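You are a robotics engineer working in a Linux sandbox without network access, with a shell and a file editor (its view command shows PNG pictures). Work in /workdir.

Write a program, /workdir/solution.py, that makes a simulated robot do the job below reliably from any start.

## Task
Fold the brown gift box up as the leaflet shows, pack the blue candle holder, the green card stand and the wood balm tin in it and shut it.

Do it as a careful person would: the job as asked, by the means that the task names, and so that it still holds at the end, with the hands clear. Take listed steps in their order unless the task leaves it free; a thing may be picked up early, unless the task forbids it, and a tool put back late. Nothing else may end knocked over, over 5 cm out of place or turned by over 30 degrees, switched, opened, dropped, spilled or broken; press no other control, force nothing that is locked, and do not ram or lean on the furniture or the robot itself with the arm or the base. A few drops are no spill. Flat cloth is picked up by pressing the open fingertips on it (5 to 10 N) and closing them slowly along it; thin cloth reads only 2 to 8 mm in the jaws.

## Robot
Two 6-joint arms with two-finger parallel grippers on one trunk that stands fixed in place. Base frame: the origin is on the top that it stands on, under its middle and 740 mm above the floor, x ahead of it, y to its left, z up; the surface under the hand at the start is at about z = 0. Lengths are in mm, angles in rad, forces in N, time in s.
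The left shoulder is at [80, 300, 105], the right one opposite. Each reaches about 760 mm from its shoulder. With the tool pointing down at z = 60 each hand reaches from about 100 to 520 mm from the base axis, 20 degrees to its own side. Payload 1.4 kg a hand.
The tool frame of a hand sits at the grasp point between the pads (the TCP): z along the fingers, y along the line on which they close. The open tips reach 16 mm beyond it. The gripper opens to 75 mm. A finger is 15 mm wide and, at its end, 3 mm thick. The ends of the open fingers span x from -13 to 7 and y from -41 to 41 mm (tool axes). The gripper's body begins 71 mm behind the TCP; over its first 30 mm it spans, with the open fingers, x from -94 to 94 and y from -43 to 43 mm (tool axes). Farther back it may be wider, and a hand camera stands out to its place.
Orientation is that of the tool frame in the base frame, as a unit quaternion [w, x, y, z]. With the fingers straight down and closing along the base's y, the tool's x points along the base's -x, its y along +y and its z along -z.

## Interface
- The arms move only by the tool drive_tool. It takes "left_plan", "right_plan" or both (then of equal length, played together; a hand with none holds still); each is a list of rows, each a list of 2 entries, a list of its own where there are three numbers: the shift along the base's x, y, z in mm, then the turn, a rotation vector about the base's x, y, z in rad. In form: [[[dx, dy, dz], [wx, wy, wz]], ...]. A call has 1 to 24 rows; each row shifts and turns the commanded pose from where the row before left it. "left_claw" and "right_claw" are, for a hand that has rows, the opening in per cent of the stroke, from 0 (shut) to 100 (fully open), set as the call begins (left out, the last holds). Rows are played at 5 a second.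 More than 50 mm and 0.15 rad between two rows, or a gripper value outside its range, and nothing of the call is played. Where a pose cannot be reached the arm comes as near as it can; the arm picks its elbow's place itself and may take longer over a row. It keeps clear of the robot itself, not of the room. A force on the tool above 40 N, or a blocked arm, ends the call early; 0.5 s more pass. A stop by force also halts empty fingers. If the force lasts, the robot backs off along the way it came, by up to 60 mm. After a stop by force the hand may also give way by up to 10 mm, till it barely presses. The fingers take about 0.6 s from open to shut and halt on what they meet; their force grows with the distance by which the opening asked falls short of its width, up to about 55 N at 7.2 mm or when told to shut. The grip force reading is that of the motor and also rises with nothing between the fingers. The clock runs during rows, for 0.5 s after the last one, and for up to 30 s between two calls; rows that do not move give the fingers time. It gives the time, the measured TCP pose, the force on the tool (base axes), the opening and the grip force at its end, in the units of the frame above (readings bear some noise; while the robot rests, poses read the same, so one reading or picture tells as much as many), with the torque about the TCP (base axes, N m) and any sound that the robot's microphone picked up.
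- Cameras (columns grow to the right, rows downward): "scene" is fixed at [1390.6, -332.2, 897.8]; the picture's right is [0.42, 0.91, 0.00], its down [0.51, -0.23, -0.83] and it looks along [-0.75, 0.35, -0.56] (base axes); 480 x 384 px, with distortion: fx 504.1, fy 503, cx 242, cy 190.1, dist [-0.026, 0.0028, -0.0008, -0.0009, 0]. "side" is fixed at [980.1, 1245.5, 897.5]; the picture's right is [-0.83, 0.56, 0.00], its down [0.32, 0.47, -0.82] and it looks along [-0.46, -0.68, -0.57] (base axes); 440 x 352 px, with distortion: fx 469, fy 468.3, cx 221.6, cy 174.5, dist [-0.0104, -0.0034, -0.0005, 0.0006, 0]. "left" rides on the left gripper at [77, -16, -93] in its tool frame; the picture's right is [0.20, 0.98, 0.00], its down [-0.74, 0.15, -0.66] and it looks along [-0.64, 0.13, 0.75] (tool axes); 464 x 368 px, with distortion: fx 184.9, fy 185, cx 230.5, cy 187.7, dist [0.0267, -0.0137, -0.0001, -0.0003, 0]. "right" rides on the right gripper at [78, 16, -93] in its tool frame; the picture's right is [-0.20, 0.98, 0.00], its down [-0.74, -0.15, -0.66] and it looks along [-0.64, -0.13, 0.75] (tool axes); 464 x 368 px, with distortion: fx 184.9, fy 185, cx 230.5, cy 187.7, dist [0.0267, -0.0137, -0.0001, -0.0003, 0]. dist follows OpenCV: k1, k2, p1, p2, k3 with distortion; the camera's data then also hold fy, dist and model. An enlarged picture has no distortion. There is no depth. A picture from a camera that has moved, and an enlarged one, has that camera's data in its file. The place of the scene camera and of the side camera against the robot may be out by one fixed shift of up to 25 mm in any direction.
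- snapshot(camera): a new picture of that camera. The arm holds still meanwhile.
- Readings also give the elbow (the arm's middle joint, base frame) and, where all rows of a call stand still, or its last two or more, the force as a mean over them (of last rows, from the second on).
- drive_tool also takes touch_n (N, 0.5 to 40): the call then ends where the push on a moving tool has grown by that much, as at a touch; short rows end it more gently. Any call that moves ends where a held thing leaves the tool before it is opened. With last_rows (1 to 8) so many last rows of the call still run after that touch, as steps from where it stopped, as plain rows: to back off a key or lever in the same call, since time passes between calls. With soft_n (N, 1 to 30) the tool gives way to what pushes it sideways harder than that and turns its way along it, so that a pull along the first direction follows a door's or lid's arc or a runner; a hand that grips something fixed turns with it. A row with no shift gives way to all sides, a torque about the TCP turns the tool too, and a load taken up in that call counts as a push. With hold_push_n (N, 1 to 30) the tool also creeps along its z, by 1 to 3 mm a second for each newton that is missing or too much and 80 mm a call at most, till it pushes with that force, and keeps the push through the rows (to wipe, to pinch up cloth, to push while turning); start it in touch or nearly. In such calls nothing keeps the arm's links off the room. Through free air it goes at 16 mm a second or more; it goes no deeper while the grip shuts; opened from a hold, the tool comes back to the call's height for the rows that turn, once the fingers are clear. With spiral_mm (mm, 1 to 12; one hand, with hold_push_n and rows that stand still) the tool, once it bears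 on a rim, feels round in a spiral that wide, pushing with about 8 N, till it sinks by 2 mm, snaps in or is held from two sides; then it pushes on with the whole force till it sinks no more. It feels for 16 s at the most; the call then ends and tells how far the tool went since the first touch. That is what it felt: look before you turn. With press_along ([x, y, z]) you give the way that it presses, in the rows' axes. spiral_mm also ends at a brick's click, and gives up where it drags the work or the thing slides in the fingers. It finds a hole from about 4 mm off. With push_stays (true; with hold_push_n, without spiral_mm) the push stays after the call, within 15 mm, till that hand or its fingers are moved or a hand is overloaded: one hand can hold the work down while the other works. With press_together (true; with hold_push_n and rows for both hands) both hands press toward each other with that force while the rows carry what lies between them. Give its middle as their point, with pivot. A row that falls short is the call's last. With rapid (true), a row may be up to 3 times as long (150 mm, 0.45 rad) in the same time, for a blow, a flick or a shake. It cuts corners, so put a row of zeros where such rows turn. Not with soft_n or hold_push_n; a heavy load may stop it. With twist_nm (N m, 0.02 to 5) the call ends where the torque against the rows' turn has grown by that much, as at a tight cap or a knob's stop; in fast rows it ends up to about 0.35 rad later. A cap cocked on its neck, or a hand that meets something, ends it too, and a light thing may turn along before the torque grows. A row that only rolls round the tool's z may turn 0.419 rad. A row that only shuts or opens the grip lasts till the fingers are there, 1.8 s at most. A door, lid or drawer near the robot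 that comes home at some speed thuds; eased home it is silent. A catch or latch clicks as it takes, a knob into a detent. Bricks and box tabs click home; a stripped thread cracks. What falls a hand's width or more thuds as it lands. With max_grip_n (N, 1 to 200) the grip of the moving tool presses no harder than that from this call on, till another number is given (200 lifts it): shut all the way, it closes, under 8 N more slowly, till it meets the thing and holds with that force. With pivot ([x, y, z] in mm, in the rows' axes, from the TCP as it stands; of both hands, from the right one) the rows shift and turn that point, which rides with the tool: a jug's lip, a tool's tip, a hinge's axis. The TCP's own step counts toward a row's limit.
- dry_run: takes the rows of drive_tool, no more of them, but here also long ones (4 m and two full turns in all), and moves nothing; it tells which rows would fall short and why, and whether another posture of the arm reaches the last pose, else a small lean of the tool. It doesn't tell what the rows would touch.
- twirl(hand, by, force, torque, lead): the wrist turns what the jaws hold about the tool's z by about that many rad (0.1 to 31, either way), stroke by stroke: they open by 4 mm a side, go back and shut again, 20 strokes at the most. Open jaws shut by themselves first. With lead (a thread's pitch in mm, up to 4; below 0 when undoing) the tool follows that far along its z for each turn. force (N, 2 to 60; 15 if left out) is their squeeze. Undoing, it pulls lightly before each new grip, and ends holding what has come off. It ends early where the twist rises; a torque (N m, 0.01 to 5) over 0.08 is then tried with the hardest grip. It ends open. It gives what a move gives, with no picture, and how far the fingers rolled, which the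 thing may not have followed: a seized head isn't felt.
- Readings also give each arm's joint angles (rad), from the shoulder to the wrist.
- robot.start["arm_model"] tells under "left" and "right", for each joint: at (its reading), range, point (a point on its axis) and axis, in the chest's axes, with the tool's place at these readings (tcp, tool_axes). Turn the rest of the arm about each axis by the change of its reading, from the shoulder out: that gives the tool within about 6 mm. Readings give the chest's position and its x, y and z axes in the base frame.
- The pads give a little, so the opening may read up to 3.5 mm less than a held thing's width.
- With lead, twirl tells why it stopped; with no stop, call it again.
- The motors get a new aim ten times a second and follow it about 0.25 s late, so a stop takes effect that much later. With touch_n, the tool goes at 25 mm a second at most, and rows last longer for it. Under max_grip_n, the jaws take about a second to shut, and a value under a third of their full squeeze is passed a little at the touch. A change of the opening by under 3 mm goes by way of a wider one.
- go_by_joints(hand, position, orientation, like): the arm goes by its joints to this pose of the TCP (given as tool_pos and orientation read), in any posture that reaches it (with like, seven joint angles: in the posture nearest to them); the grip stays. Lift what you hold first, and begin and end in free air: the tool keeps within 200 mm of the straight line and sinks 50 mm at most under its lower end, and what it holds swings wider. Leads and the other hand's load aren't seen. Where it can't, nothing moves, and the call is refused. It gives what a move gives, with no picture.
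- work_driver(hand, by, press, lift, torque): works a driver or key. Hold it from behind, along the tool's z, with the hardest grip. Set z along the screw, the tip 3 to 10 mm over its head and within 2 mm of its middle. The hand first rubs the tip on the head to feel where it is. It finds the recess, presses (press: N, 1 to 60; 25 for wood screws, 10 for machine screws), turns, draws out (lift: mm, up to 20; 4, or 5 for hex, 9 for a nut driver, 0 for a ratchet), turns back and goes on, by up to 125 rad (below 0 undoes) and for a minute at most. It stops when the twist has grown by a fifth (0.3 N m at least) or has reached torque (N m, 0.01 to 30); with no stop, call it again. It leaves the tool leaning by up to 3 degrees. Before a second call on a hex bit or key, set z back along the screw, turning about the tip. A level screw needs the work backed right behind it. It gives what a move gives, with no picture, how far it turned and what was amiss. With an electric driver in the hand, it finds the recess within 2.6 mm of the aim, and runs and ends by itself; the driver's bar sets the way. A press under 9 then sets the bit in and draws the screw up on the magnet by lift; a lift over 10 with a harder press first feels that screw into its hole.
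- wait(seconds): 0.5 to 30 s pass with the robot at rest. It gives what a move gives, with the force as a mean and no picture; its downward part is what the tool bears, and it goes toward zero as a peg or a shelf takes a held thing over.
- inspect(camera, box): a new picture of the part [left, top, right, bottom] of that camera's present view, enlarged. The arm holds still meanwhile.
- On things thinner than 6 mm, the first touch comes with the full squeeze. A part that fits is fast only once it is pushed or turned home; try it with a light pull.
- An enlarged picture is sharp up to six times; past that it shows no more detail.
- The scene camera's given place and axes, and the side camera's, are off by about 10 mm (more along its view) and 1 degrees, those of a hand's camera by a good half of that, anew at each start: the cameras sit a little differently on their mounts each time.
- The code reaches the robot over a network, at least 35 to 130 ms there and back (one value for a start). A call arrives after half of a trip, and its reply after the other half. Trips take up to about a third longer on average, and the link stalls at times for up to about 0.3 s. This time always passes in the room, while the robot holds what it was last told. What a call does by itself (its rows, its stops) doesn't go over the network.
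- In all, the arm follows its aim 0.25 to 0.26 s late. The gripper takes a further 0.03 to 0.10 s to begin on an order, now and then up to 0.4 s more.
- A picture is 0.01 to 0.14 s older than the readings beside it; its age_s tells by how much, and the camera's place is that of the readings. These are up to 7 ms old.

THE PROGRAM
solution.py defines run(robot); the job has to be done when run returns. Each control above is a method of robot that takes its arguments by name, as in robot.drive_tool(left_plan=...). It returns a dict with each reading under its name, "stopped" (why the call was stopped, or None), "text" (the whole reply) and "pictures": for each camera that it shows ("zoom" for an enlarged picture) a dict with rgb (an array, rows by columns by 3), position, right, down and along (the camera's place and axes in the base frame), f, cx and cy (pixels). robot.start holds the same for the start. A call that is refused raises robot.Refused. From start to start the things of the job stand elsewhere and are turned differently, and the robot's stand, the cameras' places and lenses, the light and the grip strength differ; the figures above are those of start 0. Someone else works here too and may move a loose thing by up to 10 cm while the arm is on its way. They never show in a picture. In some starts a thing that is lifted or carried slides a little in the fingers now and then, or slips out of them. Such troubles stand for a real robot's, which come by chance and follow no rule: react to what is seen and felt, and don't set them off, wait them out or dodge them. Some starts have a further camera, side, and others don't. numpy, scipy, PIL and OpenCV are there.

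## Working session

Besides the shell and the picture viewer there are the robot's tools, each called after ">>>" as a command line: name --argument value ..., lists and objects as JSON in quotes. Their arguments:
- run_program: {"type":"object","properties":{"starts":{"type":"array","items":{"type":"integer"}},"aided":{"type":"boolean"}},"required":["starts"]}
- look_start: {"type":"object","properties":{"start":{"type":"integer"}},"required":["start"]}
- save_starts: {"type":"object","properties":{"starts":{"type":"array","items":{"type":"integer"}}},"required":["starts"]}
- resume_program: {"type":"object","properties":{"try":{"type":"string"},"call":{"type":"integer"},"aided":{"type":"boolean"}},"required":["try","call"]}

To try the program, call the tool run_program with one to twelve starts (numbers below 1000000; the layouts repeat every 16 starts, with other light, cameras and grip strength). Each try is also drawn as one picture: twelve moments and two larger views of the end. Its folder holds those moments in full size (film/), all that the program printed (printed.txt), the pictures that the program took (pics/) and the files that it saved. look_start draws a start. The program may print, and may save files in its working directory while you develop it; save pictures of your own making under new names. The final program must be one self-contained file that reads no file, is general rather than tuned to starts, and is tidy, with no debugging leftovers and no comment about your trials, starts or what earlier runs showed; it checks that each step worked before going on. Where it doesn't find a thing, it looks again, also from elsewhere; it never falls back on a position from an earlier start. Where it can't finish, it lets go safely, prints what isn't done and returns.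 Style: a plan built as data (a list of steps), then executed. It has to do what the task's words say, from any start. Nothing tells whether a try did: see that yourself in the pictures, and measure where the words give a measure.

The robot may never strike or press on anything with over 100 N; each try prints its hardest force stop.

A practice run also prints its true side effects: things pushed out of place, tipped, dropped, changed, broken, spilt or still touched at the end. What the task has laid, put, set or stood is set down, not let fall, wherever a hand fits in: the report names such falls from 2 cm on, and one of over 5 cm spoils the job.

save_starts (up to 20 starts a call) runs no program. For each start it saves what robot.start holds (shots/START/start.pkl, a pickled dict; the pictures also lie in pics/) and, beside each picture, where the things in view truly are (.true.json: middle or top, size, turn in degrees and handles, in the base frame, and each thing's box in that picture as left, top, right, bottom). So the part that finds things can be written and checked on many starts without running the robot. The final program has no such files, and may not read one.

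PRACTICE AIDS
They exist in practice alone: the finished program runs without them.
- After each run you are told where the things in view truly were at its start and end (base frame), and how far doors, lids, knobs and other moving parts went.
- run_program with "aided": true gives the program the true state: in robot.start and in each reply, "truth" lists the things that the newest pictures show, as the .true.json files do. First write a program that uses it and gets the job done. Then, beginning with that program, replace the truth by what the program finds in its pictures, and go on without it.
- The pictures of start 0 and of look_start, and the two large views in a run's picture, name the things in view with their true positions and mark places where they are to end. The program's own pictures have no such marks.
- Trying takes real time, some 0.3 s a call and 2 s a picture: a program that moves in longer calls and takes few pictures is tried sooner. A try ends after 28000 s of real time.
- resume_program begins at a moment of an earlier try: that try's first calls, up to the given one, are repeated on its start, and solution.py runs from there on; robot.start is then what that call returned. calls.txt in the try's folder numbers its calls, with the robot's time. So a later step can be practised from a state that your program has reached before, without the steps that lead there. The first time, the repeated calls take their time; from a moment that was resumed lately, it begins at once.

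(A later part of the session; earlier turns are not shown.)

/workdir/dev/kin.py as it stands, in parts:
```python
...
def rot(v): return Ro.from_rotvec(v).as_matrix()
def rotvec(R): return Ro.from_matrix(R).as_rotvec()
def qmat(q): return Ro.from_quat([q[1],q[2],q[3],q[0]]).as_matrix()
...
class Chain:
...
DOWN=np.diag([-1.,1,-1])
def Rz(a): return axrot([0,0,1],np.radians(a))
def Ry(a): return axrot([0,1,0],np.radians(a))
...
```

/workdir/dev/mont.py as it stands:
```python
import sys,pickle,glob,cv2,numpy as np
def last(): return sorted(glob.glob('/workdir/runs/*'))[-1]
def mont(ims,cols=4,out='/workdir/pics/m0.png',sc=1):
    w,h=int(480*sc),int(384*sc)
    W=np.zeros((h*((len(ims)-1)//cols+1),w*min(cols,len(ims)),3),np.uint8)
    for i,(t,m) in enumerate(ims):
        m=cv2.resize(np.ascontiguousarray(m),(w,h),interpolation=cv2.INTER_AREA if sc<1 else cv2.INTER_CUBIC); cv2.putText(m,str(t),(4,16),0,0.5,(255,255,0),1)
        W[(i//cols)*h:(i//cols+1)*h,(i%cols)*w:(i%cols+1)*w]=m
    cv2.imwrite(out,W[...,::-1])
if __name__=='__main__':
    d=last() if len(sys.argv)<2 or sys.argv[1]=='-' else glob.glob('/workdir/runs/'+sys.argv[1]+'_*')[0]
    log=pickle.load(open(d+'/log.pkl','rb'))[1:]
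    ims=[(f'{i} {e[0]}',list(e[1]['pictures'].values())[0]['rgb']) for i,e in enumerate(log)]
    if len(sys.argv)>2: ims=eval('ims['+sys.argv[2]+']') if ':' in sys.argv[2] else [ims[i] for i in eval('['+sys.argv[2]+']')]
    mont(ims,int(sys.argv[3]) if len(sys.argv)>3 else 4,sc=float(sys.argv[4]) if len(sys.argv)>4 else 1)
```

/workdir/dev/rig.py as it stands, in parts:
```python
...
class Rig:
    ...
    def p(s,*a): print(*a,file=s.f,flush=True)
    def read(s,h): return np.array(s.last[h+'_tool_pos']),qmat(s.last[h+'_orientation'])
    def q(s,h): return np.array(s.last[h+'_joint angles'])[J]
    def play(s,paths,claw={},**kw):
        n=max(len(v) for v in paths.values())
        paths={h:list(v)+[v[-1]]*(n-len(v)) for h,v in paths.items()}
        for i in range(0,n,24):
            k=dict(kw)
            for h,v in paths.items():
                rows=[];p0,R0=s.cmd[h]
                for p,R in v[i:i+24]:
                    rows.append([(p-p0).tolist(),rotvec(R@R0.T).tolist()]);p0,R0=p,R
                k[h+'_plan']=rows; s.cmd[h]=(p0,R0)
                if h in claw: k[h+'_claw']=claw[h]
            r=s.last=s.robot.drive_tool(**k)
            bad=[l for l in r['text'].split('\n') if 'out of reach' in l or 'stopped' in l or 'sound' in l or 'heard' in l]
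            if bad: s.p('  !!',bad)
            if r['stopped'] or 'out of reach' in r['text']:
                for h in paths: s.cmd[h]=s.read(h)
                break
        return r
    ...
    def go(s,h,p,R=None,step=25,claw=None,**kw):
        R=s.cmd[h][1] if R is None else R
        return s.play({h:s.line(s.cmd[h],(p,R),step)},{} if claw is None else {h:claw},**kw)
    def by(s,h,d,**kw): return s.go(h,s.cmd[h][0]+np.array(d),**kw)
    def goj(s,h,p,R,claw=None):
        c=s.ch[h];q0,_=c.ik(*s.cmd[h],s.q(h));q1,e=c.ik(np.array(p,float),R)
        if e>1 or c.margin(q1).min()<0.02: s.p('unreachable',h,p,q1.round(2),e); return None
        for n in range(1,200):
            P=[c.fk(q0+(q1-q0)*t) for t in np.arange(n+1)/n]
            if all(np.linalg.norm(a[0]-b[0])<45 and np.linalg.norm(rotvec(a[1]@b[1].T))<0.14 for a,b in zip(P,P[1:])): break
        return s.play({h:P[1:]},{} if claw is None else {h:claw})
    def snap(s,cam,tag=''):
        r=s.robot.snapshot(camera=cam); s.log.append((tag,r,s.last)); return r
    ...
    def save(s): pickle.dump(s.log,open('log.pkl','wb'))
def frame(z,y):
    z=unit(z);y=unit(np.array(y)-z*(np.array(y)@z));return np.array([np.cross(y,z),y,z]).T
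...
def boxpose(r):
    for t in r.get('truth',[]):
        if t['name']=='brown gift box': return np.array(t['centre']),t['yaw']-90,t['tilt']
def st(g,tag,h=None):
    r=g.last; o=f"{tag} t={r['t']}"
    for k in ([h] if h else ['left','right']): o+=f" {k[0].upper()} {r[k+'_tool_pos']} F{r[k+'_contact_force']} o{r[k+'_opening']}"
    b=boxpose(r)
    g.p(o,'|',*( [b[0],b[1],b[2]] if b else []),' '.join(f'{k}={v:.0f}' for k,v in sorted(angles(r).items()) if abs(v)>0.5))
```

```bash
cd /workdir; grep -v '!!' runs/008*/out.txt; python3 dev/mont.py - 0: 4 .6
```

```text
unreachable right [374.49324726 145.51148033  58.76903697] [0.86 1.18 0.34 1.49 1.41 0.68] 45.58271366982794
tip 0.20943951023931956 [ -59.91381995 -566.22664024  105.83096303]
in t=9.2 L [343.8, 311.9, 16.6] F[2.0, -1.3, 19.5] o74.8 R [390.9, -252.8, 123.3] F[2.3, -0.1, 1.3] o75.1 | [350. 282.   2.] 11.0 0 
in t=9.9 L [343.8, 312.0, 16.6] F[1.7, -0.7, 19.9] o74.8 R [389.6, -245.8, 123.4] F[1.9, 0.0, -0.1] o75.1 | [350. 282.   2.] 11.0 0 
in t=10.7 L [343.8, 312.0, 16.6] F[2.4, -1.9, 19.5] o74.8 R [387.9, -239.5, 123.0] F[3.4, 0.9, 0.5] o75.1 | [350. 282.   2.] 11.0 0 
up t=11.5 L [343.8, 312.0, 16.6] F[2.0, -2.0, 18.9] o74.8 R [388.7, -238.2, 127.7] F[-0.4, -0.5, -1.4] o75.1 | [350. 282.   2.] 11.0 0 
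up t=12.3 L [343.8, 312.0, 16.6] F[2.0, -0.9, 20.4] o74.8 R [388.5, -237.7, 133.5] F[-1.8, -1.1, -1.1] o75.1 | [350. 282.   2.] 11.0 0 
up t=13.1 L [343.8, 312.0, 16.6] F[1.8, -1.1, 19.3] o74.8 R [388.5, -237.1, 137.9] F[-1.4, 0.0, -0.8] o75.1 | [350. 282.   2.] 11.0 0 
up t=13.8 L [343.8, 312.0, 16.6] F[2.0, -1.1, 20.0] o74.8 R [388.5, -235.9, 143.8] F[-2.9, 0.0, -1.8] o75.1 | [350. 282.   2.] 11.0 0 
off t=14.9 L [343.8, 311.9, 16.6] F[2.1, -0.6, 20.6] o74.8 R [395.0, -273.8, 145.3] F[0.3, 0.4, 0.2] o75.1 | [350. 282.   2.] 11.0 0 
tip 0.4886921905584123 [   0.47386589 -151.41812085   27.33076507]
in t=23.2 L [343.9, 311.8, 18.0] F[-2.0, 0.1, 3.9] o74.9 R [373.0, 154.3, 48.6] F[-1.6, -1.3, 0.9] o29.1 | [350. 282.   2.] 11.0 0 
in t=24.0 L [343.9, 311.8, 18.0] F[-1.4, -1.0, 3.8] o74.9 R [373.0, 157.4, 49.7] F[-0.4, -1.8, 1.4] o29.1 | [350. 282.   2.] 11.0 0 
in t=24.8 L [343.9, 311.8, 18.0] F[-1.1, -1.6, 4.1] o74.9 R [370.6, 158.7, 46.9] F[-0.5, -1.4, -0.7] o29.1 | [350. 282.   2.] 11.0 0 
up t=25.6 L [343.9, 311.8, 18.0] F[-1.6, 0.3, 3.8] o74.9 R [369.1, 157.1, 48.2] F[0.4, 0.2, -2.2] o29.1 | [350. 282.   2.] 11.0 0 
up t=26.3 L [343.9, 311.8, 18.0] F[-1.2, -0.9, 3.5] o74.9 R [368.7, 157.2, 48.0] F[0.1, 0.4, -1.5] o29.1 | [350. 282.   2.] 11.0 0 
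up t=27.2 L [343.9, 311.8, 18.0] F[-0.4, -0.9, 2.7] o74.9 R [364.1, 154.2, 50.5] F[0.4, 0.7, -1.8] o29.1 | [350. 282.   2.] 11.0 0 
up t=28.0 L [343.9, 311.8, 18.0] F[-1.5, -0.3, 2.8] o74.9 R [365.2, 155.0, 51.4] F[1.2, 2.1, -1.0] o29.1 | [350. 282.   2.] 11.0 0 
off t=29.1 L [343.9, 311.8, 18.0] F[-0.3, 0.1, 3.0] o74.9 R [377.7, 121.4, 56.4] F[-3.5, -3.6, 0.2] o29.1 | [350. 282.   2.] 11.0 0 
tip 0.7853981633974483 [   2.02837335 -149.55912094    2.87968978]
in t=36.7 L [343.8, 312.0, 18.4] F[-1.0, 0.3, 0.5] o74.9 R [374.4, 156.8, 25.1] F[-3.9, -2.3, 0.8] o29.1 | [347. 291.   2.] 11.0 0 
in t=37.4 L [343.8, 312.0, 18.4] F[-1.4, 0.0, 1.3] o74.9 R [374.0, 163.4, 25.0] F[-0.1, -2.7, 1.8] o29.1 | [346. 298.   2.] 12.0 0 
in t=38.2 L [343.9, 312.0, 18.4] F[-1.8, 0.1, 0.5] o74.9 R [373.1, 169.8, 25.1] F[-3.0, -7.0, 2.7] o29.1 | [344. 303.   2.] 12.0 0 
up t=39.0 L [343.7, 312.0, 18.4] F[-2.7, -0.3, 0.8] o74.9 R [373.0, 169.8, 26.8] F[-1.8, -3.8, -0.7] o29.4 | [344. 303.   2.] 12.0 0 sM=1
up t=39.7 L [343.7, 312.0, 18.4] F[-2.3, 0.0, 0.2] o74.9 R [371.9, 171.0, 30.2] F[0.4, 0.1, -0.9] o29.5 | [344. 303.   2.] 12.0 0 sM=1
up t=40.7 L [343.7, 312.0, 18.4] F[-0.8, -0.9, 0.2] o74.9 R [373.5, 174.0, 36.9] F[-2.2, -1.6, -1.4] o29.5 | [344. 303.   2.] 12.0 0 sM=1
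up t=41.5 L [343.7, 312.0, 18.4] F[-1.0, -0.5, 1.1] o74.9 R [373.2, 174.7, 41.5] F[-0.8, -1.0, -0.4] o29.5 | [344. 303.   2.] 12.0 0 sM=1
off t=42.5 L [343.7, 312.0, 18.4] F[-1.2, 0.1, -0.4] o74.9 R [379.0, 135.4, 40.1] F[4.5, 2.3, -0.6] o29.5 | [344. 303.   2.] 12.0 0 sM=1
tip 1.0821041362364843 [   0.37268983 -149.19159563    3.0442411 ]
in t=50.1 L [343.7, 312.6, 18.5] F[-0.4, 1.3, 1.6] o74.8 R [372.0, 168.4, 23.2] F[-2.3, -7.4, 1.8] o29.7 | [344. 306.   2.] 12.0 0 sM=1
in t=50.8 L [343.2, 313.8, 19.0] F[-0.5, 1.4, 2.0] o74.8 R [370.7, 174.1, 23.5] F[-1.7, -8.1, 4.3] o29.7 | [343. 311.   2.] 12.0 0 sM=1
in t=51.6 L [342.8, 315.9, 19.2] F[-0.3, 1.7, 2.9] o74.8 R [369.7, 179.5, 23.3] F[-1.1, -9.2, 2.8] o29.7 | [342. 316.   2.] 12.0 0 sM=1
up t=52.4 L [342.5, 315.9, 19.3] F[-1.2, 2.0, 2.3] o74.8 R [368.8, 181.4, 24.8] F[1.2, -6.5, 1.6] o29.7 | [341. 319.   2.] 12.0 0 sM=1 sP=1
up t=53.1 L [342.8, 314.3, 19.1] F[1.3, 0.8, 1.2] o75.0 R [367.8, 184.8, 26.9] F[1.0, -0.7, -0.8] o29.7 | [340. 323.   2.] 11.0 0 sM=2
up t=53.9 L [343.1, 313.5, 19.2] F[0.6, 0.3, 1.4] o75.0 R [366.7, 186.4, 30.7] F[0.6, 0.6, -1.0] o29.4 | [340. 323.   2.] 11.0 0 sM=1
up t=54.7 L [343.1, 313.5, 19.2] F[0.1, -0.4, 0.5] o75.0 R [367.3, 188.1, 38.2] F[1.2, 0.8, -1.6] o29.4 | [340. 323.   2.] 11.0 0 sM=1
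off t=55.8 L [343.1, 313.4, 19.1] F[-0.2, 1.2, 0.1] o75.0 R [376.6, 151.1, 39.2] F[4.4, 3.0, -1.6] o29.4 | [340. 323.   2.] 11.0 0 sM=1
```

```bash
cd /workdir; python3 - <<'E'
s=open('dev/rig.py').read()
s=s.replace("for h in paths: s.cmd[h]=s.read(h)","for h in (s.cmd if r['stopped'] else paths): s.cmd[h]=s.read(h)")
s=s.replace("""o+=f" {k[0].upper()} {r[k+'_tool_pos']} F{r[k+'_contact_force']} o{r[k+'_opening']}\"""","""o+=' '+k[0].upper()+' %.0f %.0f %.1f'%tuple(r[k+'_tool_pos'])+' F %.0f %.0f %.0f'%tuple(r[k+'_contact_force'])""")
open('dev/rig.py','w').write(s)
E
cat > solution.py <<'E'
import sys; sys.path.insert(0,'/workdir/dev')
from rig import *
def run(robot):
    g=Rig(robot); c,a,_=boxpose(robot.start); c[2]=0; B=Rz(a)
    W=lambda *p:c+B@np.array(p,float)
    R=Rz(52)@Ry(-40)@DOWN
    g.goj('right',W(0,-65,50),R,claw=100)
    g.go('right',W(0,-65,0),step=5,touch_n=6); zl=g.cmd['right'][0][2]
    for t in (0,15,30,45):
        t=np.radians(t); c,a,_=boxpose(g.last); c[2]=0; B=Rz(a)
        z=B@np.array([0,-np.sin(t),-np.cos(t)]); R=frame(z,B@[0,1,0])
        tip=np.array([-2,15,16.])
        g.goj('left',W(0,152,40)-R@tip,R,claw=40)
        g.go('left',W(0,152,-15)-R@tip,step=5,touch_n=4)
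        g.p('tip',t,B.T@(g.read('left')[0]+R@tip-c))
        g.by('right',[0,0,zl-25-g.cmd['right'][0][2]])
        g.by('left',[0,0,-2]);g.by('left',B@[0,-16,0],step=4)
        for i in range(3):
            g.by('left',B@[0,-7,0]); st(g,'in')
        g.log.append(('z',robot.inspect(camera='left',box=[200,130,300,210])))
        for i in range(4):
            g.by('left',B@[0,-1,4]); st(g,'up')
            if i==1: g.log.append(('z',robot.inspect(camera='left',box=[200,130,300,210])))
        g.log.append(('z',robot.inspect(camera='left',box=[200,130,300,210])));g.snap('right')
        g.by('left',B@[0,40,0]); st(g,'off')
    g.save()
E
```

```text
(no output)
```

>>> run_program --starts '[13]' --aided true

```text
start 13: the program ran to its end; ended at 52 s after 67 calls; force stops 0; side effects: none; picture: runs/009_start13/film.png
truly, at the start (base frame, mm): brown gift box middle [448.0, 233.0, 2.0], turned 83.0 degrees; blue candle holder middle [328.0, -23.0, 14.0], turned 86.0 degrees; brown gift box inside top [446.0, 233.0, 3.0], turned 83.0 degrees; green card stand middle [413.0, -29.0, 14.0], turned 86.0 degrees; wood balm tin middle [498.0, -34.0, 14.0], turned 86.0 degrees; folded green t-shirt middle [455.0, -245.0, 31.0], turned 91.0 degrees; folded green t-shirt middle [445.0, -249.0, 10.0], turned 89.0 degrees; brown gift box right back ear middle [356.0, 355.0, 2.0], turned to 0.0 degrees (shut 90.0, open 0.0); brown gift box back wall middle [342.0, 245.0, 2.0], turned to -0.0 degrees (shut 90.0, open 0.0); brown gift box right side middle [461.0, 343.0, 2.0], turned to 0.0 degrees (shut 90.0, open 0.0); brown gift box right lid wing middle [251.0, 357.0, 2.0], turned to 0.0 degrees (shut 90.0, open 0.0); brown gift box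 lid middle [242.0, 256.0, 2.0], turned to 0.0 degrees (shut 90.0, open 0.0); brown gift box right front ear middle [567.0, 330.0, 2.0], turned to -0.0 degrees (shut 90.0, open 0.0); brown gift box front wall middle [554.0, 220.0, 2.0], turned to -0.0 degrees (shut 90.0, open 0.0); brown gift box left back ear middle [330.0, 134.0, 2.0], turned to 0.0 degrees (shut 90.0, open 0.0); brown gift box left side middle [435.0, 122.0, 2.0], turned to 0.0 degrees (shut 90.0, open 0.0)
truly, at the end (base frame, mm): brown gift box middle [462.0, 258.0, 2.0], turned 85.0 degrees; blue candle holder middle [328.0, -23.0, 14.0], turned 86.0 degrees; brown gift box inside top [460.0, 258.0, 3.0], turned 85.0 degrees; green card stand middle [413.0, -29.0, 14.0], turned 86.0 degrees; wood balm tin middle [498.0, -34.0, 14.0], turned 86.0 degrees; brown gift box right side middle [471.0, 369.0, 2.0], turned to 0.0 degrees (shut 90.0, open 0.0); brown gift box left side middle [452.0, 147.0, 2.0], turned to 0.2 degrees (shut 90.0, open 0.0); brown gift box front wall middle [568.0, 249.0, 2.0], turned to 0.0 degrees (shut 90.0, open 0.0); brown gift box left front ear middle [559.0, 138.0, 2.0], turned to 0.0 degrees (shut 90.0, open 0.0); brown gift box right back ear middle [366.0, 377.0, 2.0], turned to 0.2 degrees (shut 90.0, open 0.0); brown gift box right front ear middle [578.0, 359.0, 2.0], turned to 0.1 degrees (shut 90.0, open 0.0); brown gift box wall top middle [595.0, 247.0, 2.0], turned to -0.0 degrees (shut 90.0, open 0.0); brown gift box back wall middle [356.0, 267.0, 2.0], turned to 0.0 degrees (shut 90.0, open 0.0); brown gift box left back ear middle [347.0, 156.0, 2.0], turned to 0.2 degrees (shut 90.0, open 0.0); brown gift box inner wall middle [623.0, 244.0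, 2.0], turned to -0.0 degrees (shut 90.0, open 0.0); brown gift box right lid wing middle [260.0, 376.0, 2.0], turned to 0.0 degrees (shut 90.0, open 0.0)
truly, parts that move: brown gift box right back ear turns from 90 (shut) to 0 (open) degrees: 0 at the start, 0 to 0.2 on the way, 0.2 at the end; brown gift box back wall turns from 90 (shut) to 0 (open) degrees: -0 at the start, -0 to 0.1 on the way, 0 at the end; brown gift box right side turns from 90 (shut) to 0 (open) degrees: 0 at the start, 0 to 0.1 on the way, 0 at the end; brown gift box right lid wing turns from 90 (shut) to 0 (open) degrees: 0 at the start, 0 to 0 on the way, 0 at the end; brown gift box lid turns from 90 (shut) to 0 (open) degrees: 0 at the start, 0 to 0 on the way, 0 at the end; brown gift box right front ear turns from 90 (shut) to 0 (open) degrees: -0 at the start, -0 to 0.1 on the way, 0.1 at the end; brown gift box front wall turns from 90 (shut) to 0 (open) degrees: -0 at the start, -0 to -0 on the way, 0 at the end; brown gift box left back ear turns from 90 (shut) to 0 (open) degrees: 0 at the start, 0 to 0.2 on the way, 0.2 at the end
```

```bash
cd /workdir; grep -v 'force on the tool ch' runs/009*/out.txt; python3 dev/mont.py - 0: 4 .6
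```

```text
tip 0.0 [ -1.13829685 151.33374891   2.3       ]
in t=12.4 L 462 360 19.2 F 3 4 5 R 444 180 32.8 F -3 -5 15 | [455. 245.   2.] -6.0 0 
in t=13.2 L 461 354 18.7 F 4 4 6 R 444 180 32.8 F -2 -4 14 | [455. 245.   2.] -6.0 0 
in t=14.0 L 461 348 19.0 F 4 5 6 R 444 180 32.8 F -2 -4 16 | [455. 245.   2.] -6.0 0 
up t=14.8 L 460 336 19.2 F -1 -0 -0 R 445 180 32.9 F -2 -4 15 | [455. 245.   2.] -6.0 0 
up t=15.6 L 459 333 22.6 F 0 0 -1 R 445 180 32.9 F -2 -5 15 | [455. 245.   2.] -6.0 0 
up t=16.4 L 458 331 25.7 F 0 -0 -1 R 445 180 32.9 F -3 -4 15 | [455. 245.   2.] -6.0 0 
up t=17.3 L 458 330 29.8 F -1 1 -1 R 445 180 32.9 F -3 -4 15 | [455. 245.   2.] -6.0 0 
off t=18.4 L 464 369 32.7 F -4 -2 -1 R 445 180 32.9 F -3 -5 14 | [455. 246.   2.] -6.0 0 
unreachable left [467.8176448  387.08528859  59.3370989 ] [-0.27  0.92  0.78  1.54  1.33 -0.38] 0.00453171927157401
tip 0.2617993877991494 [ -0.84218688 143.58055632  -0.9370989 ]
in t=23.8 L 466 368 19.4 F 3 4 5 R 448 188 32.1 F -6 -9 17 | [458. 252.   2.] -5.0 0 
in t=24.6 L 465 361 19.3 F 2 4 6 R 449 188 32.1 F -4 -9 17 | [458. 252.   2.] -5.0 0 
in t=25.4 L 464 354 19.3 F 4 4 4 R 449 188 32.3 F -6 -8 17 | [458. 252.   2.] -5.0 0 
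up t=26.3 L 463 343 19.7 F -0 -0 -1 R 451 191 32.9 F -2 -5 14 | [460. 255.   2.] -5.0 0 
up t=27.0 L 462 341 22.4 F 0 0 -1 R 451 191 33.0 F -4 -6 13 | [461. 256.   2.] -5.0 0 
up t=27.9 L 463 340 26.9 F -0 -0 -1 R 451 191 33.0 F -3 -5 14 | [461. 256.   2.] -5.0 0 
up t=28.6 L 463 339 30.3 F 0 1 -1 R 451 191 33.0 F -3 -6 13 | [461. 256.   2.] -5.0 0 
off t=29.8 L 467 378 32.9 F -0 -1 1 R 451 192 32.7 F -2 -7 14 | [461. 256.   2.] -5.0 0 
unreachable left [471.82034313 402.62451445  61.35640646] [-0.37  1.34  0.03  2.02  1.11 -0.52] 10.32907372040809
tip 0.5235987755982988 [ -3.22862179 129.00659578   8.54359354]
in t=34.5 L 464 357 27.5 F 6 1 0 R 462 207 34.5 F -1 -1 8 | [462. 258.   2.] -5.0 0 
in t=35.3 L 463 350 26.2 F 3 0 0 R 462 207 34.5 F -0 -1 9 | [462. 258.   2.] -5.0 0 
in t=36.1 L 463 343 27.3 F 3 1 0 R 462 207 34.5 F -0 -1 8 | [462. 258.   2.] -5.0 0 
up t=36.9 L 463 342 30.3 F 1 0 -1 R 463 207 34.3 F -0 -1 7 | [462. 258.   2.] -5.0 0 
up t=37.7 L 463 341 34.4 F 3 0 -1 R 463 207 34.4 F 1 -1 8 | [462. 258.   2.] -5.0 0 
up t=38.5 L 463 340 37.9 F 0 1 -2 R 463 207 34.4 F -1 -0 8 | [462. 258.   2.] -5.0 0 
up t=39.3 L 463 339 42.7 F 1 -0 -0 R 463 207 34.4 F 0 -0 8 | [462. 258.   2.] -5.0 0 
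off t=40.5 L 467 378 44.6 F -4 -0 -0 R 463 207 34.4 F 0 -1 8 | [462. 258.   2.] -5.0 0 
unreachable left [473.31691192 410.30032162  61.92031022] [-0.45  1.43 -0.01  2.18  0.91 -0.69] 34.02177873603964
tip 0.7853981633974483 [ -2.40411935 136.83242838   1.47968978]
in t=46.5 L 468 372 21.2 F 4 1 -0 R 467 213 33.9 F 1 -1 23 | [462. 258.   2.] -5.0 0 
in t=47.2 L 467 365 21.4 F 5 1 1 R 467 213 33.9 F 0 0 24 | [462. 258.   2.] -5.0 0 
in t=48.0 L 466 358 21.2 F 0 0 -1 R 467 213 34.0 F -0 -0 23 | [462. 258.   2.] -5.0 0 
up t=48.8 L 467 357 24.9 F 0 -0 -1 R 467 213 33.9 F 0 -1 22 | [462. 258.   2.] -5.0 0 
up t=49.6 L 467 356 28.7 F 1 1 -0 R 467 213 34.0 F 0 -1 23 | [462. 258.   2.] -5.0 0 
up t=50.4 L 467 355 32.8 F -2 1 -0 R 467 213 34.0 F 1 -1 22 | [462. 258.   2.] -5.0 0 
up t=51.2 L 467 354 35.9 F -0 1 -1 R 467 213 33.9 F 0 -1 23 | [462. 258.   2.] -5.0 0 
off t=52.3 L 470 393 38.8 F -4 -1 -1 R 467 213 34.0 F -0 -2 24 | [462. 258.   2.] -5.0 0 
```

```bash
cd /workdir; cat > dev/vis.py <<'E'
from kin import *
import cv2
HALF=[(184,0),(184,30),(187,32),(187,64),(184,66),(184,81.3),(137.4,84),(130.7,84),(130.7,88.2),None,(137.7,90),(137.7,124),(118,133.7),(78.4,133.7),None,(78.4,135.8),(-78.4,135.8),None,
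 (-78.4,133.7),(-114.5,133.7),(-134,123.7),(-134,90),(-78.4,90),None,(-81.5,86.6),(-131,86.6),None,(-137,82.3),(-138.6,90.5),(-144,99),(-153,107),(-165.5,115.5),(-181.4,123),(-260,123),(-275.5,82.3),None,(-282.5,77),(-322.8,65.5),(-322.8,0),None,
 (72.6,29.5),(72.6,66.5),(77.3,66.5),(77.3,29.5),(72.6,29.5),None,(78.4,90),(137.7,90)]
def outline(step=4):
    P=[];T=[];N=[]
    for a,b in zip(HALF,HALF[1:]):
        if a is None or b is None: continue
        a=np.array(a,float);b=np.array(b,float);L=np.linalg.norm(b-a);n=max(1,int(L/step));t=(b-a)/L
        if L<4: continue
        for k in range(n):
            p=a+(b-a)*(k+.5)/n
            for s in(1,-1): P.append([p[0],s*p[1],3]);T.append([t[0],s*t[1],0]);N.append([t[1],-s*t[0],0])
    return np.array(P),np.array(T),np.array(N)
class Cam:
    def __init__(s,pic):
        s.rgb=pic['rgb']; s.p=np.array(pic['position'],float)
        s.R=Ro.from_matrix(np.array([pic['right'],pic['down'],pic['along']]).T).as_matrix()
        s.f=np.array([pic['f'],pic.get('fy',pic['f'])]); s.c=np.array([pic['cx'],pic['cy']]); s.k=np.array(pic.get('dist',np.zeros(5)))
        l=np.log(cv2.GaussianBlur(s.rgb.astype('f4'),(0,0),0.6)+8); s.card=l[...,1]+2.5*(l[...,1]-0.6*l[...,0]-0.4*l[...,2])
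    def px(s,X):
        z=np.maximum(X[...,2],1); x=X[...,0]/z;y=X[...,1]/z; r=np.minimum(x*x+y*y,3);k=s.k;d=1+k[0]*r+k[1]*r*r+k[4]*r**3
        return np.stack([x*d+2*k[2]*x*y+k[3]*(r+2*x*x),y*d+k[2]*(r+2*y*y)+2*k[3]*x*y],-1)*s.f+s.c
    def proj(s,P,p=None,R=None): return s.px((P-(s.p if p is None else p))@(s.R if R is None else R))
def samp(im,xy): return cv2.remap(im,xy[...,0].astype('f4'),xy[...,1].astype('f4'),cv2.INTER_LINEAR,borderMode=cv2.BORDER_REPLICATE)
def find_edges(cam,P,T,N,p,R,w,mask=None):
    x=cam.proj(P,p,R);t=cam.proj(P+T,p,R)-x;t/=np.linalg.norm(t,axis=1)[:,None]+1e-9
    n=np.stack([t[:,1],-t[:,0]],1);n*=np.sign(((cam.proj(P+N,p,R)-x)*n).sum(1))[:,None]
    H,W=cam.card.shape
    ok=((P-p)@R[:,2]>20)&(x[:,0]>3)&(x[:,0]<W-4)&(x[:,1]>3)&(x[:,1]<H-4)
    o=np.arange(-w-1,w+1.01,.5);xy=x[:,None]+o[None,:,None]*n[:,None]
    pr=sum(samp(cam.card,xy+k*t[:,None]) for k in(-1.5,0,1.5))/3
    gr=pr[:,:-4]-pr[:,4:];o=o[2:-2]
    if mask is not None: gr=gr*samp(mask,xy)[:,2:-2]; ok&=samp(mask,x[None])[0]>.5
    i=np.argmax(np.minimum(gr,.3)+.05*gr-0.02*np.abs(o)/w,1);r=np.arange(len(x));ok&=(i>0)&(i<len(o)-1);i=np.clip(i,1,len(o)-2)
    a,b,c=gr[r,i-1],gr[r,i],gr[r,i+1];d=o[i]+.5*np.clip(.5*(a-c)/np.minimum(a-2*b+c,-1e-6),-1,1);ok&=b>.05
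    return ok,x+d[:,None]*n,n
def warm_mask(cam):
    f=cv2.GaussianBlur(cam.rgb.astype('f4'),(0,0),1.5)
    dark=((f[...,0]-f[...,2]<0.2*f[...,0]+6)&(f.max(2)<120)).astype('u1')
    dark=cv2.morphologyEx(dark,cv2.MORPH_OPEN,np.ones((5,5),'u1'))
    return 1-cv2.dilate(dark,np.ones((11,11),'u1')).astype('f4')
def fit_cam(cam,P,T,N,p,R,ws=(16,12,8,5,3,2,2),sp=15,sr=.08):
    p0,R0=p.copy(),R.copy();mask=warm_mask(cam)
    for w in ws:
        ok,y,n=find_edges(cam,P,T,N,p,R,w,mask);Q,y,n=P[ok],y[ok],n[ok]
        for it in range(4):
            f=lambda d:((cam.proj(Q,p+d[:3],rot(d[3:])@R)-y)*n).sum(1)
            r=f(np.zeros(6));Jm=np.array([(f(e*1e-4)-r)/1e-4 for e in np.eye(6)]).T
            wt=1/(1+(r/(w/5))**2)**2/.25;Pm=np.diag([sp**-2]*3+[sr**-2]*3)*(1+w*w/4)
            Hs=Jm.T@(Jm*wt[:,None])+Pm
            d=-np.linalg.solve(Hs,Jm.T@(wt*r)+Pm@np.r_[p-p0,rotvec(R@R0.T)]);p=p+d[:3];R=rot(d[3:])@R
    return p,R,r,np.linalg.inv(Hs),ok
E
cat > an1.py <<'E'
import sys; sys.path.insert(0,'dev')
from vis import *; from mont import *
np.set_printoptions(precision=1,suppress=True,linewidth=200)
log=pickle.load(open('runs/005_start13/log.pkl','rb'))
P,T,N=outline();B=Rz(-6.7);c=np.array([448,232.6,0]);P=P@B.T+c;T=T@B.T;N=N@B.T
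ims=[];out=[]
for e in log[7:]:
    h='left' if e[0]=='L' else 'right';cam=Cam(e[1]['pictures'][h])
    best=None
    for w in [(0,0,0),(.05,0,0),(-.05,0,0),(0,.05,0),(0,-.05,0)]:
        res=fit_cam(cam,P,T,N,cam.p,cam.R@rot(np.array(w)))
        sc=(abs(res[2])<.5).sum()
        if best is None or sc>best[0]: best=sc,res
    p,R,r,C,ok=best[1]
    Rt=qmat(e[2][h+'_orientation'])
    print(h[0],best[0],len(r),'%.2f'%np.median(abs(r)),p-cam.p,np.degrees(Rt.T@rotvec(R@cam.R.T)),np.sqrt(np.diag(C))[:3])
    out.append((h,np.array(e[2][h+'_joint angles'])[J],np.array(e[2][h+'_tool_pos']),Rt,cam.p,cam.R,p,R,C,best[0]))
    im=cam.rgb.copy()
    for x in cam.proj(P,p,R)[ok]: cv2.circle(im,tuple(np.round(x).astype(int)),0,(0,0,255),-1)
    ims.append((h,im))
mont(ims[1:4]+ims[25:26]);pickle.dump(out,open('fit005.pkl','wb'))
E
python3 an1.py
```

```text
l 105 111 0.13 [0.4 1.6 6.3] [ 2.3  0.1 -0.5] [0.5 0.5 0.3]
l 134 168 0.17 [2.8 1.3 8.5] [ 2.3  0.6 -0.8] [0.4 0.6 0.2]
l 171 190 0.13 [-0.9 -0.3  8. ] [-0.8  0.8 -0.7] [0.4 0.3 0.3]
l 243 294 0.22 [0.7 2.4 4.3] [-1.5 -0.2 -1.4] [0.4 0.3 0.2]
l 201 233 0.12 [-5.3  2.3  4.2] [ 2.   0.6 -1.7] [0.6 0.6 0.7]
l 231 283 0.21 [-2.8  1.2  2.1] [-1.4 -0.1 -0.3] [0.4 0.2 0.4]
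l 185 193 0.09 [ 2.8  3.6 10.4] [-0.   1.1 -1.8] [0.7 0.5 0.3]
l 164 177 0.10 [ 2.7 -0.   6.2] [ 2.  -0.3 -1. ] [0.6 0.6 0.3]
l 163 203 0.15 [ 0.5 -1.3  5.4] [-1.4 -0.4 -1.7] [0.7 1.  0.2]
l 182 193 0.11 [-2.6 -7.6  4.9] [-0.8 -0.3 -0.9] [1.1 1.4 0.6]
l 216 238 0.10 [-3.3  4.9  2.9] [ 1.6 -0.9 -2.5] [0.9 0.6 0.4]
l 131 139 0.11 [-3.   9.6 -0.8] [ 2.3 -1.  -2.5] [1.5 1.1 1.4]
l 211 242 0.17 [-1.5 -2.   7.7] [-0.9  1.3 -1.3] [1.1 1.1 0.5]
l 131 135 0.15 [4.8 4.7 9.1] [-0.2  0.9 -1.7] [0.5 0.7 0.2]
l 158 166 0.10 [ 5.8  2.9 10. ] [-0.4  1.4 -2. ] [0.3 0.4 0.3]
l 203 210 0.12 [-0.6 -0.8  2.5] [-1.3 -0.9 -0.6] [0.2 0.6 0.9]
l 103 107 0.06 [-2.5  2.5  6.7] [ 2.1  0.9 -1.7] [0.6 0.5 0.5]
l 225 259 0.14 [-1.   2.7  8.3] [-1.2  1.2 -1.6] [0.3 0.2 0.3]
l 242 293 0.13 [-2.7 -0.9  4.2] [-1.3  0.4 -0.4] [0.4 0.4 0.5]
l 261 299 0.14 [6.4 5.4 9.4] [ 0.1  0.6 -1.8] [0.3 0.4 0.1]
l 114 127 0.16 [-0.3 -0.4  7.3] [-1.   0.4 -1.1] [1.  0.8 0.7]
l 83 90 0.09 [-3.9 -1.4  7.2] [ 0.9  1.7 -0.7] [1.1 1.  0.8]
l 134 153 0.10 [-4.5 -2.1  8.1] [ 1.3  1.3 -1.1] [1.2 1.5 0.6]
l 171 195 0.09 [-0.8  5.5  4.8] [ 1.9 -0.1 -2.3] [1.1 0.7 0.5]
r 146 152 0.08 [  8.    2.6 -20.5] [ 3.9 -0.2 -0.5] [0.5 0.9 0.4]
r 123 164 0.16 [  8.  -18.2  -2.5] [-2.1  2.8 -1.5] [1.5 0.5 1.2]
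r 101 150 0.24 [-3.4 -4.7  6.2] [ 2.7  0.6 -1.1] [0.7 0.5 1.7]
r 90 131 0.38 [  2.9 -26.3  16.4] [ 2.2  3.5 -1.1] [5.7 2.3 1.6]
r 49 66 0.14 [ 4.8 -2.  15.2] [-1.7  3.6 -1.7] [6.9 4.6 1.8]
r 268 339 0.12 [  3.5  -1.  -11.5] [-1.   3.3 -0.6] [0.3 0.1 0.2]
r 277 317 0.11 [  2.5   1.1 -16. ] [-2.2  2.6 -0.4] [0.4 0.2 0.3]
r 252 316 0.14 [  3.6   0.7 -15.4] [ 0.8  3.3 -1.6] [0.6 0.2 0.5]
r 52 84 0.34 [14.8 -5.  13.5] [-2.5  5.7 -2.3] [0.8 0.4 0.4]
r 61 97 0.20 [ 8.  -5.6  4.3] [ 2.9  4.6 -1.1] [1.2 2.1 1.8]
r 79 112 0.35 [  1.5 -23.1  -6.5] [ 2.7 -0.7 -0.3] [2.5 1.2 2.3]
r 141 152 0.13 [  5.7  -0.7 -14.9] [ 3.7  0.4 -0.8] [1.2 0.5 1.3]
r 107 157 0.32 [  0.5 -14.6 -31.2] [-1.6 -1.9 -0. ] [0.8 0.6 1.9]
r 80 123 0.38 [-3.1 -9.5 -8.6] [-3.2  1.5 -1.6] [1.6 1.5 1.5]
r 124 168 0.14 [  2.8 -15.5  10.3] [-1.4  4.4 -0.8] [1.1 0.6 1.2]
r 117 153 0.14 [ 13.  -23.5 -24.3] [-2.7 -2.4  1. ] [2.1 0.5 0.7]
```

```bash
cd /workdir; cat > an2.py <<'E'
import sys; sys.path.insert(0,'dev')
from vis import *; import pickle
from scipy.optimize import least_squares
np.set_printoptions(precision=2,suppress=True,linewidth=200)
D=[d for d in pickle.load(open('fit005.pkl','rb')) if d[0]=='left']
st=pickle.load(open('runs/005_start13/log.pkl','rb'))[0][1];ch=Chain(st,'left')
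print('fk err',np.array([np.r_[ch.fk(d[1])[0]-d[2],np.degrees(rotvec(ch.fk(d[1])[1]@d[3].T))] for d in D]).std(0))
print('mount',np.array([d[3].T@(d[4]-d[2]) for d in D]).mean(0),np.array([d[3].T@(d[4]-d[2]) for d in D]).std(0))
def grav(q):
    p,R,P,A=ch.fk(q,True)
    M=[(1,1.4,(P[1]+P[2])/2),(2,.9,(P[2]+P[3])/2),(3,.45,(P[3]+P[4])/2),(4,.35,P[5]),(5,.6,p+R@[-44,0,-90])]
    return np.array([sum(np.cross(c-P[i],[0,0,-9.81*m])@A[i] for k,m,c in M if k>=i) for i in range(6)])/1000
def res(x,mode,raw=False):
    o=[]
    for h,q,pt,Rt,pc,Rc,p,R,C,n in D:
        g=grav(q);dq=x[:6].copy()
        if mode>0: dq+=x[12:18]*g
        if mode>1: dq+=x[18:24]*np.tanh(g/.05)
        p0,R0=ch.fk(q);p1,R1=ch.fk(q+dq);E=R1@R0.T
        pm=p1+E@(pc-p0+Rt@x[6:9]);Rm=E@Rt@rot(x[9:12])@Rt.T@Rc
        Z=Rz(x[26]);c=np.array([448,232,0]);pm=c+Z@(pm-c)+[x[24],x[25],0];Rm=Z@Rm
        e=np.r_[pm-p,rotvec(Rm@R.T)]
        if raw: o.append(np.r_[e[:3]+np.cross(e[3:],pt-pc),np.degrees(Rt.T@e[3:]),g[3:],q[3:]])
        else: o.append(np.linalg.solve(np.linalg.cholesky(C+np.diag([.25]*3+[1e-5]*3)),e))
    if raw: return np.array(o)
    return np.r_[np.concatenate(o),x/np.r_[[.04]*6,[5]*3,[.015]*3,[.01]*6,[.01]*6,1,1,.4]]
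for mode in range(3):
    s=least_squares(res,np.zeros(27),args=(mode,));x=s.x
    print(mode,s.cost,'off',np.degrees(x[:6]),'mount',x[6:9],np.degrees(x[9:12]),'flex',np.degrees(x[12:18]),'lash',np.degrees(x[18:24]),x[24:])
    print(res(x,mode,True).std(0)[:6])
print(res(x,mode,True))
E
python3 an2.py
```

```text
fk err [0.21 0.26 0.36 0.06 0.06 0.07]
mount [ 77.04 -16.14 -93.26] [0.36 0.79 0.21]
0 160.83300841540913 off [-0.38  0.42 -0.12  1.68 -0.32  0.94] mount [ 0.99  1.6  -7.9 ] [ 0.47 -0.53 -0.14] flex [-0.  0. -0. -0.  0. -0.] lash [ 0. -0.  0.  0.  0.  0.] [ 4.38 -0.64 -0.14]
[1.17 1.72 1.   0.31 0.33 0.23]
1 127.10504512532512 off [-0.38  1.04 -1.84  1.69 -0.35  0.95] mount [ 1.07  1.54 -7.23] [ 0.4  -0.52 -0.18] flex [ 0.   -0.05  0.26  0.47 -0.03  0.  ] lash [ 0. -0.  0.  0.  0.  0.] [ 3.23 -0.4  -0.18]
[0.8  1.79 0.92 0.27 0.35 0.21]
2 120.99553383650812 off [-0.38  0.96 -1.77  1.65 -0.35  0.92] mount [ 1.1   1.49 -7.22] [ 0.41 -0.5  -0.2 ] flex [ 0.   -0.05  0.27  0.12 -0.42  0.  ] lash [ 0.    0.06 -0.11  0.22  0.08  0.  ] [ 3.28 -0.42 -0.17]
[0.74 1.75 0.92 0.25 0.36 0.2 ]
[[ 0.04 -1.34  0.12 -0.17 -0.16  0.07  0.26 -0.27  0.    0.96  2.07 -1.17]
 [-1.52  0.06  0.04 -0.2  -0.15 -0.16  0.13 -0.13  0.    1.07  1.8  -0.87]
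 [-0.14  0.83 -0.4  -0.09  0.03 -0.36  0.22 -0.1   0.    1.32  1.75  0.95]
 [ 0.06 -0.22  0.69 -0.01  0.11 -0.22  0.43  0.08 -0.    1.05  1.42  1.46]
 [ 0.61  0.08 -0.36  0.24  0.4   0.2   0.84  0.03  0.    0.97  1.5  -0.81]
 [ 0.1  -1.12  0.56 -0.17  0.19 -0.13  0.52 -0.22 -0.    1.    1.98  1.41]
 [ 0.58 -0.9  -0.68  0.09 -0.14  0.11  0.    0.14 -0.    1.35  1.32  0.46]
 [ 0.09 -0.72  0.96 -0.1   0.18  0.35 -0.04 -0.24 -0.    1.28  2.   -1.07]
 [ 0.35  2.94 -0.41 -0.06  0.52 -0.24  0.52  0.17 -0.    1.08  1.26  1.36]
 [ 1.99  4.86  0.64 -0.35  1.15  0.02  0.31 -0.12  0.    1.5   1.78  1.03]
 [ 0.59 -0.29  0.86  0.53 -0.16  0.12  0.3   0.27  0.    1.29  1.07 -1.67]
 [-0.41 -3.63  2.1  -0.    0.65  0.46  0.66  0.18  0.    1.26  1.21 -1.33]
 [-0.05  3.23  0.1   0.83  0.13 -0.32  0.54  0.07 -0.    1.38  1.43  0.36]
 [-0.17 -0.74 -0.14 -0.05 -0.31 -0.   -0.13  0.17 -0.    1.33  1.27  0.83]
 [-1.39 -0.12  0.17  0.12 -0.31  0.12  0.03  0.17 -0.    1.11  1.26  0.61]
 [ 0.55  0.06  1.03 -0.02  0.17 -0.07  0.2  -0.2  -0.    1.49  1.92  1.89]
 [-0.8   1.1  -0.05 -0.09 -0.44  0.11  0.52  0.08  0.    1.22  1.43 -0.94]
 [ 0.1  -0.25 -1.24  0.03 -0.2  -0.12  0.6   0.09 -0.    0.66  1.4   0.91]
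 [ 0.98  1.31  1.82  0.23  0.46 -0.35  0.36 -0.15  0.    1.45  1.85  0.97]
 [ 0.14 -1.04 -0.61 -0.28 -0.03  0.01 -0.32  0.21 -0.    1.4   1.18  0.88]
 [-0.45 -0.27 -0.88 -0.12  0.3  -0.05  0.34 -0.05 -0.    1.06  1.67  1.07]
 [-0.62  1.53 -1.15  0.11 -0.33 -0.05  0.71 -0.16  0.    1.05  1.88 -0.2 ]
 [ 1.    2.86 -1.5   0.33 -0.23 -0.01  0.61 -0.07  0.    1.27  1.7  -0.52]
 [-0.44  0.    1.26  0.13 -0.11  0.06  0.2   0.27  0.    1.37  1.08 -1.2 ]]
```

```bash
cd /workdir
cat > solution.py <<'E'
import sys; sys.path.insert(0,'/workdir/dev')
from rig import *
def run(robot):
    g=Rig(robot); D=[]
    for p0 in ([400,470,40],):
        g.last=robot.go_by_joints(hand='left',position=p0,orientation=[0,0,1,0]); g.cmd['left']=(np.array(p0,float),DOWN)
        def by(d,w=(0,0,0),**k):
            p,R=g.cmd['left'];P=(p+d,rot(np.array(w,float))@R)
            r=g.play({'left':[P]*4},**k); D.append((g.cmd['left'],r)); g.p(g.cmd['left'][0],r['left_tool_pos'],r.get('left_mean force'),r['left_wrist_torque'],np.degrees(rotvec(g.read('left')[1]@P[1].T)).round(1))
        by([0,0,-12],claw={'left':0})
        for i in range(6): by([0,0,-4])
        for ax in (1,0):
            for s in (1,1,1,1,1,-1,-1,-1,-1,-1,-1,-1,-1,1,1,1): by(np.eye(3)[ax]*s*6)
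        by([0,0,30])
    pickle.dump(D,open('D.pkl','wb'));g.save()
E
```

```text
(no output)
```

>>> run_program --starts '[13]'

```text
start 13: the program ran to its end; ended at 56 s after 41 calls; force stops 0; side effects: none; picture: runs/010_start13/film.png
truly, at the start (base frame, mm): brown gift box middle [448.0, 233.0, 2.0], turned 83.0 degrees; blue candle holder middle [328.0, -23.0, 14.0], turned 86.0 degrees; brown gift box inside top [446.0, 233.0, 3.0], turned 83.0 degrees; green card stand middle [413.0, -29.0, 14.0], turned 86.0 degrees; wood balm tin middle [498.0, -34.0, 14.0], turned 86.0 degrees; folded green t-shirt middle [455.0, -245.0, 31.0], turned 91.0 degrees; folded green t-shirt middle [445.0, -249.0, 10.0], turned 89.0 degrees; brown gift box right back ear middle [356.0, 355.0, 2.0], turned to 0.0 degrees (shut 90.0, open 0.0); brown gift box back wall middle [342.0, 245.0, 2.0], turned to -0.0 degrees (shut 90.0, open 0.0); brown gift box right side middle [461.0, 343.0, 2.0], turned to 0.0 degrees (shut 90.0, open 0.0); brown gift box right lid wing middle [251.0, 357.0, 2.0], turned to 0.0 degrees (shut 90.0, open 0.0); brown gift box lid middle [242.0, 256.0, 2.0], turned to 0.0 degrees (shut 90.0, open 0.0); brown gift box right front ear middle [567.0, 330.0, 2.0], turned to -0.0 degrees (shut 90.0, open 0.0); brown gift box front wall middle [554.0, 220.0, 2.0], turned to -0.0 degrees (shut 90.0, open 0.0); brown gift box left back ear middle [330.0, 134.0, 2.0], turned to 0.0 degrees (shut 90.0, open 0.0); brown gift box left side middle [435.0, 122.0, 2.0], turned to 0.0 degrees (shut 90.0, open 0.0)
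truly, at the end (base frame, mm): brown gift box middle [448.0, 233.0, 2.0], turned 83.0 degrees; blue candle holder middle [328.0, -23.0, 14.0], turned 86.0 degrees; brown gift box inside top [446.0, 233.0, 3.0], turned 83.0 degrees; green card stand middle [413.0, -29.0, 14.0], turned 86.0 degrees; wood balm tin middle [498.0, -34.0, 14.0], turned 86.0 degrees; brown gift box right back ear middle [356.0, 355.0, 2.0], turned to 0.0 degrees (shut 90.0, open 0.0); folded green t-shirt middle [455.0, -245.0, 31.0], turned 91.0 degrees; folded green t-shirt middle [445.0, -249.0, 10.0], turned 89.0 degrees; brown gift box right side middle [461.0, 343.0, 2.0], turned to 0.0 degrees (shut 90.0, open 0.0); brown gift box right lid wing middle [251.0, 357.0, 2.0], turned to 0.0 degrees (shut 90.0, open 0.0); blue t-shirt middle [208.0, -283.0, 31.0], its own corners (two of the hem, then the upper outer ends) [[285.0, -276.0, 1.0], [213.0, -286.0, 1.0], [157.0, -182.0, 1.0], [262.0, -358.0, 1.0]], the middle of its top edge [123.0, -259.0, 5.0], 20% lying open; brown gift box right front ear middle [567.0, 330.0, 2.0], turned to -0.0 degrees (shut 90.0, open 0.0); brown gift box back wall middle [342.0, 245.0, 2.0], turned to -0.0 degrees (shut 90.0, open 0.0); brown gift box lid middle [242.0, 256.0, 2.0], turned to 0.0 degrees (shut 90.0, open 0.0); box leaflet middle [182.0, 634.0, 133.0], turned 96.0 degrees; brown gift box front wall middle [554.0, 220.0, 2.0], turned to -0.0 degrees (shut 90.0, open 0.0)
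truly, parts that move: brown gift box right back ear turns from 90 (shut) to 0 (open) degrees: 0 at the start, 0 to 0 on the way, 0 at the end; brown gift box back wall turns from 90 (shut) to 0 (open) degrees: -0 at the start, -0 to -0 on the way, -0 at the end; brown gift box right side turns from 90 (shut) to 0 (open) degrees: 0 at the start, 0 to 0 on the way, 0 at the end; brown gift box right lid wing turns from 90 (shut) to 0 (open) degrees: 0 at the start, 0 to 0 on the way, 0 at the end; brown gift box lid turns from 90 (shut) to 0 (open) degrees: 0 at the start, 0 to 0 on the way, 0 at the end; brown gift box right front ear turns from 90 (shut) to 0 (open) degrees: -0 at the start, -0 to -0 on the way, -0 at the end; brown gift box front wall turns from 90 (shut) to 0 (open) degrees: -0 at the start, -0 to -0 on the way, -0 at the end; brown gift box left back ear turns from 90 (shut) to 0 (open) degrees: 0 at the start, 0 to 0 on the way, 0 at the end
```

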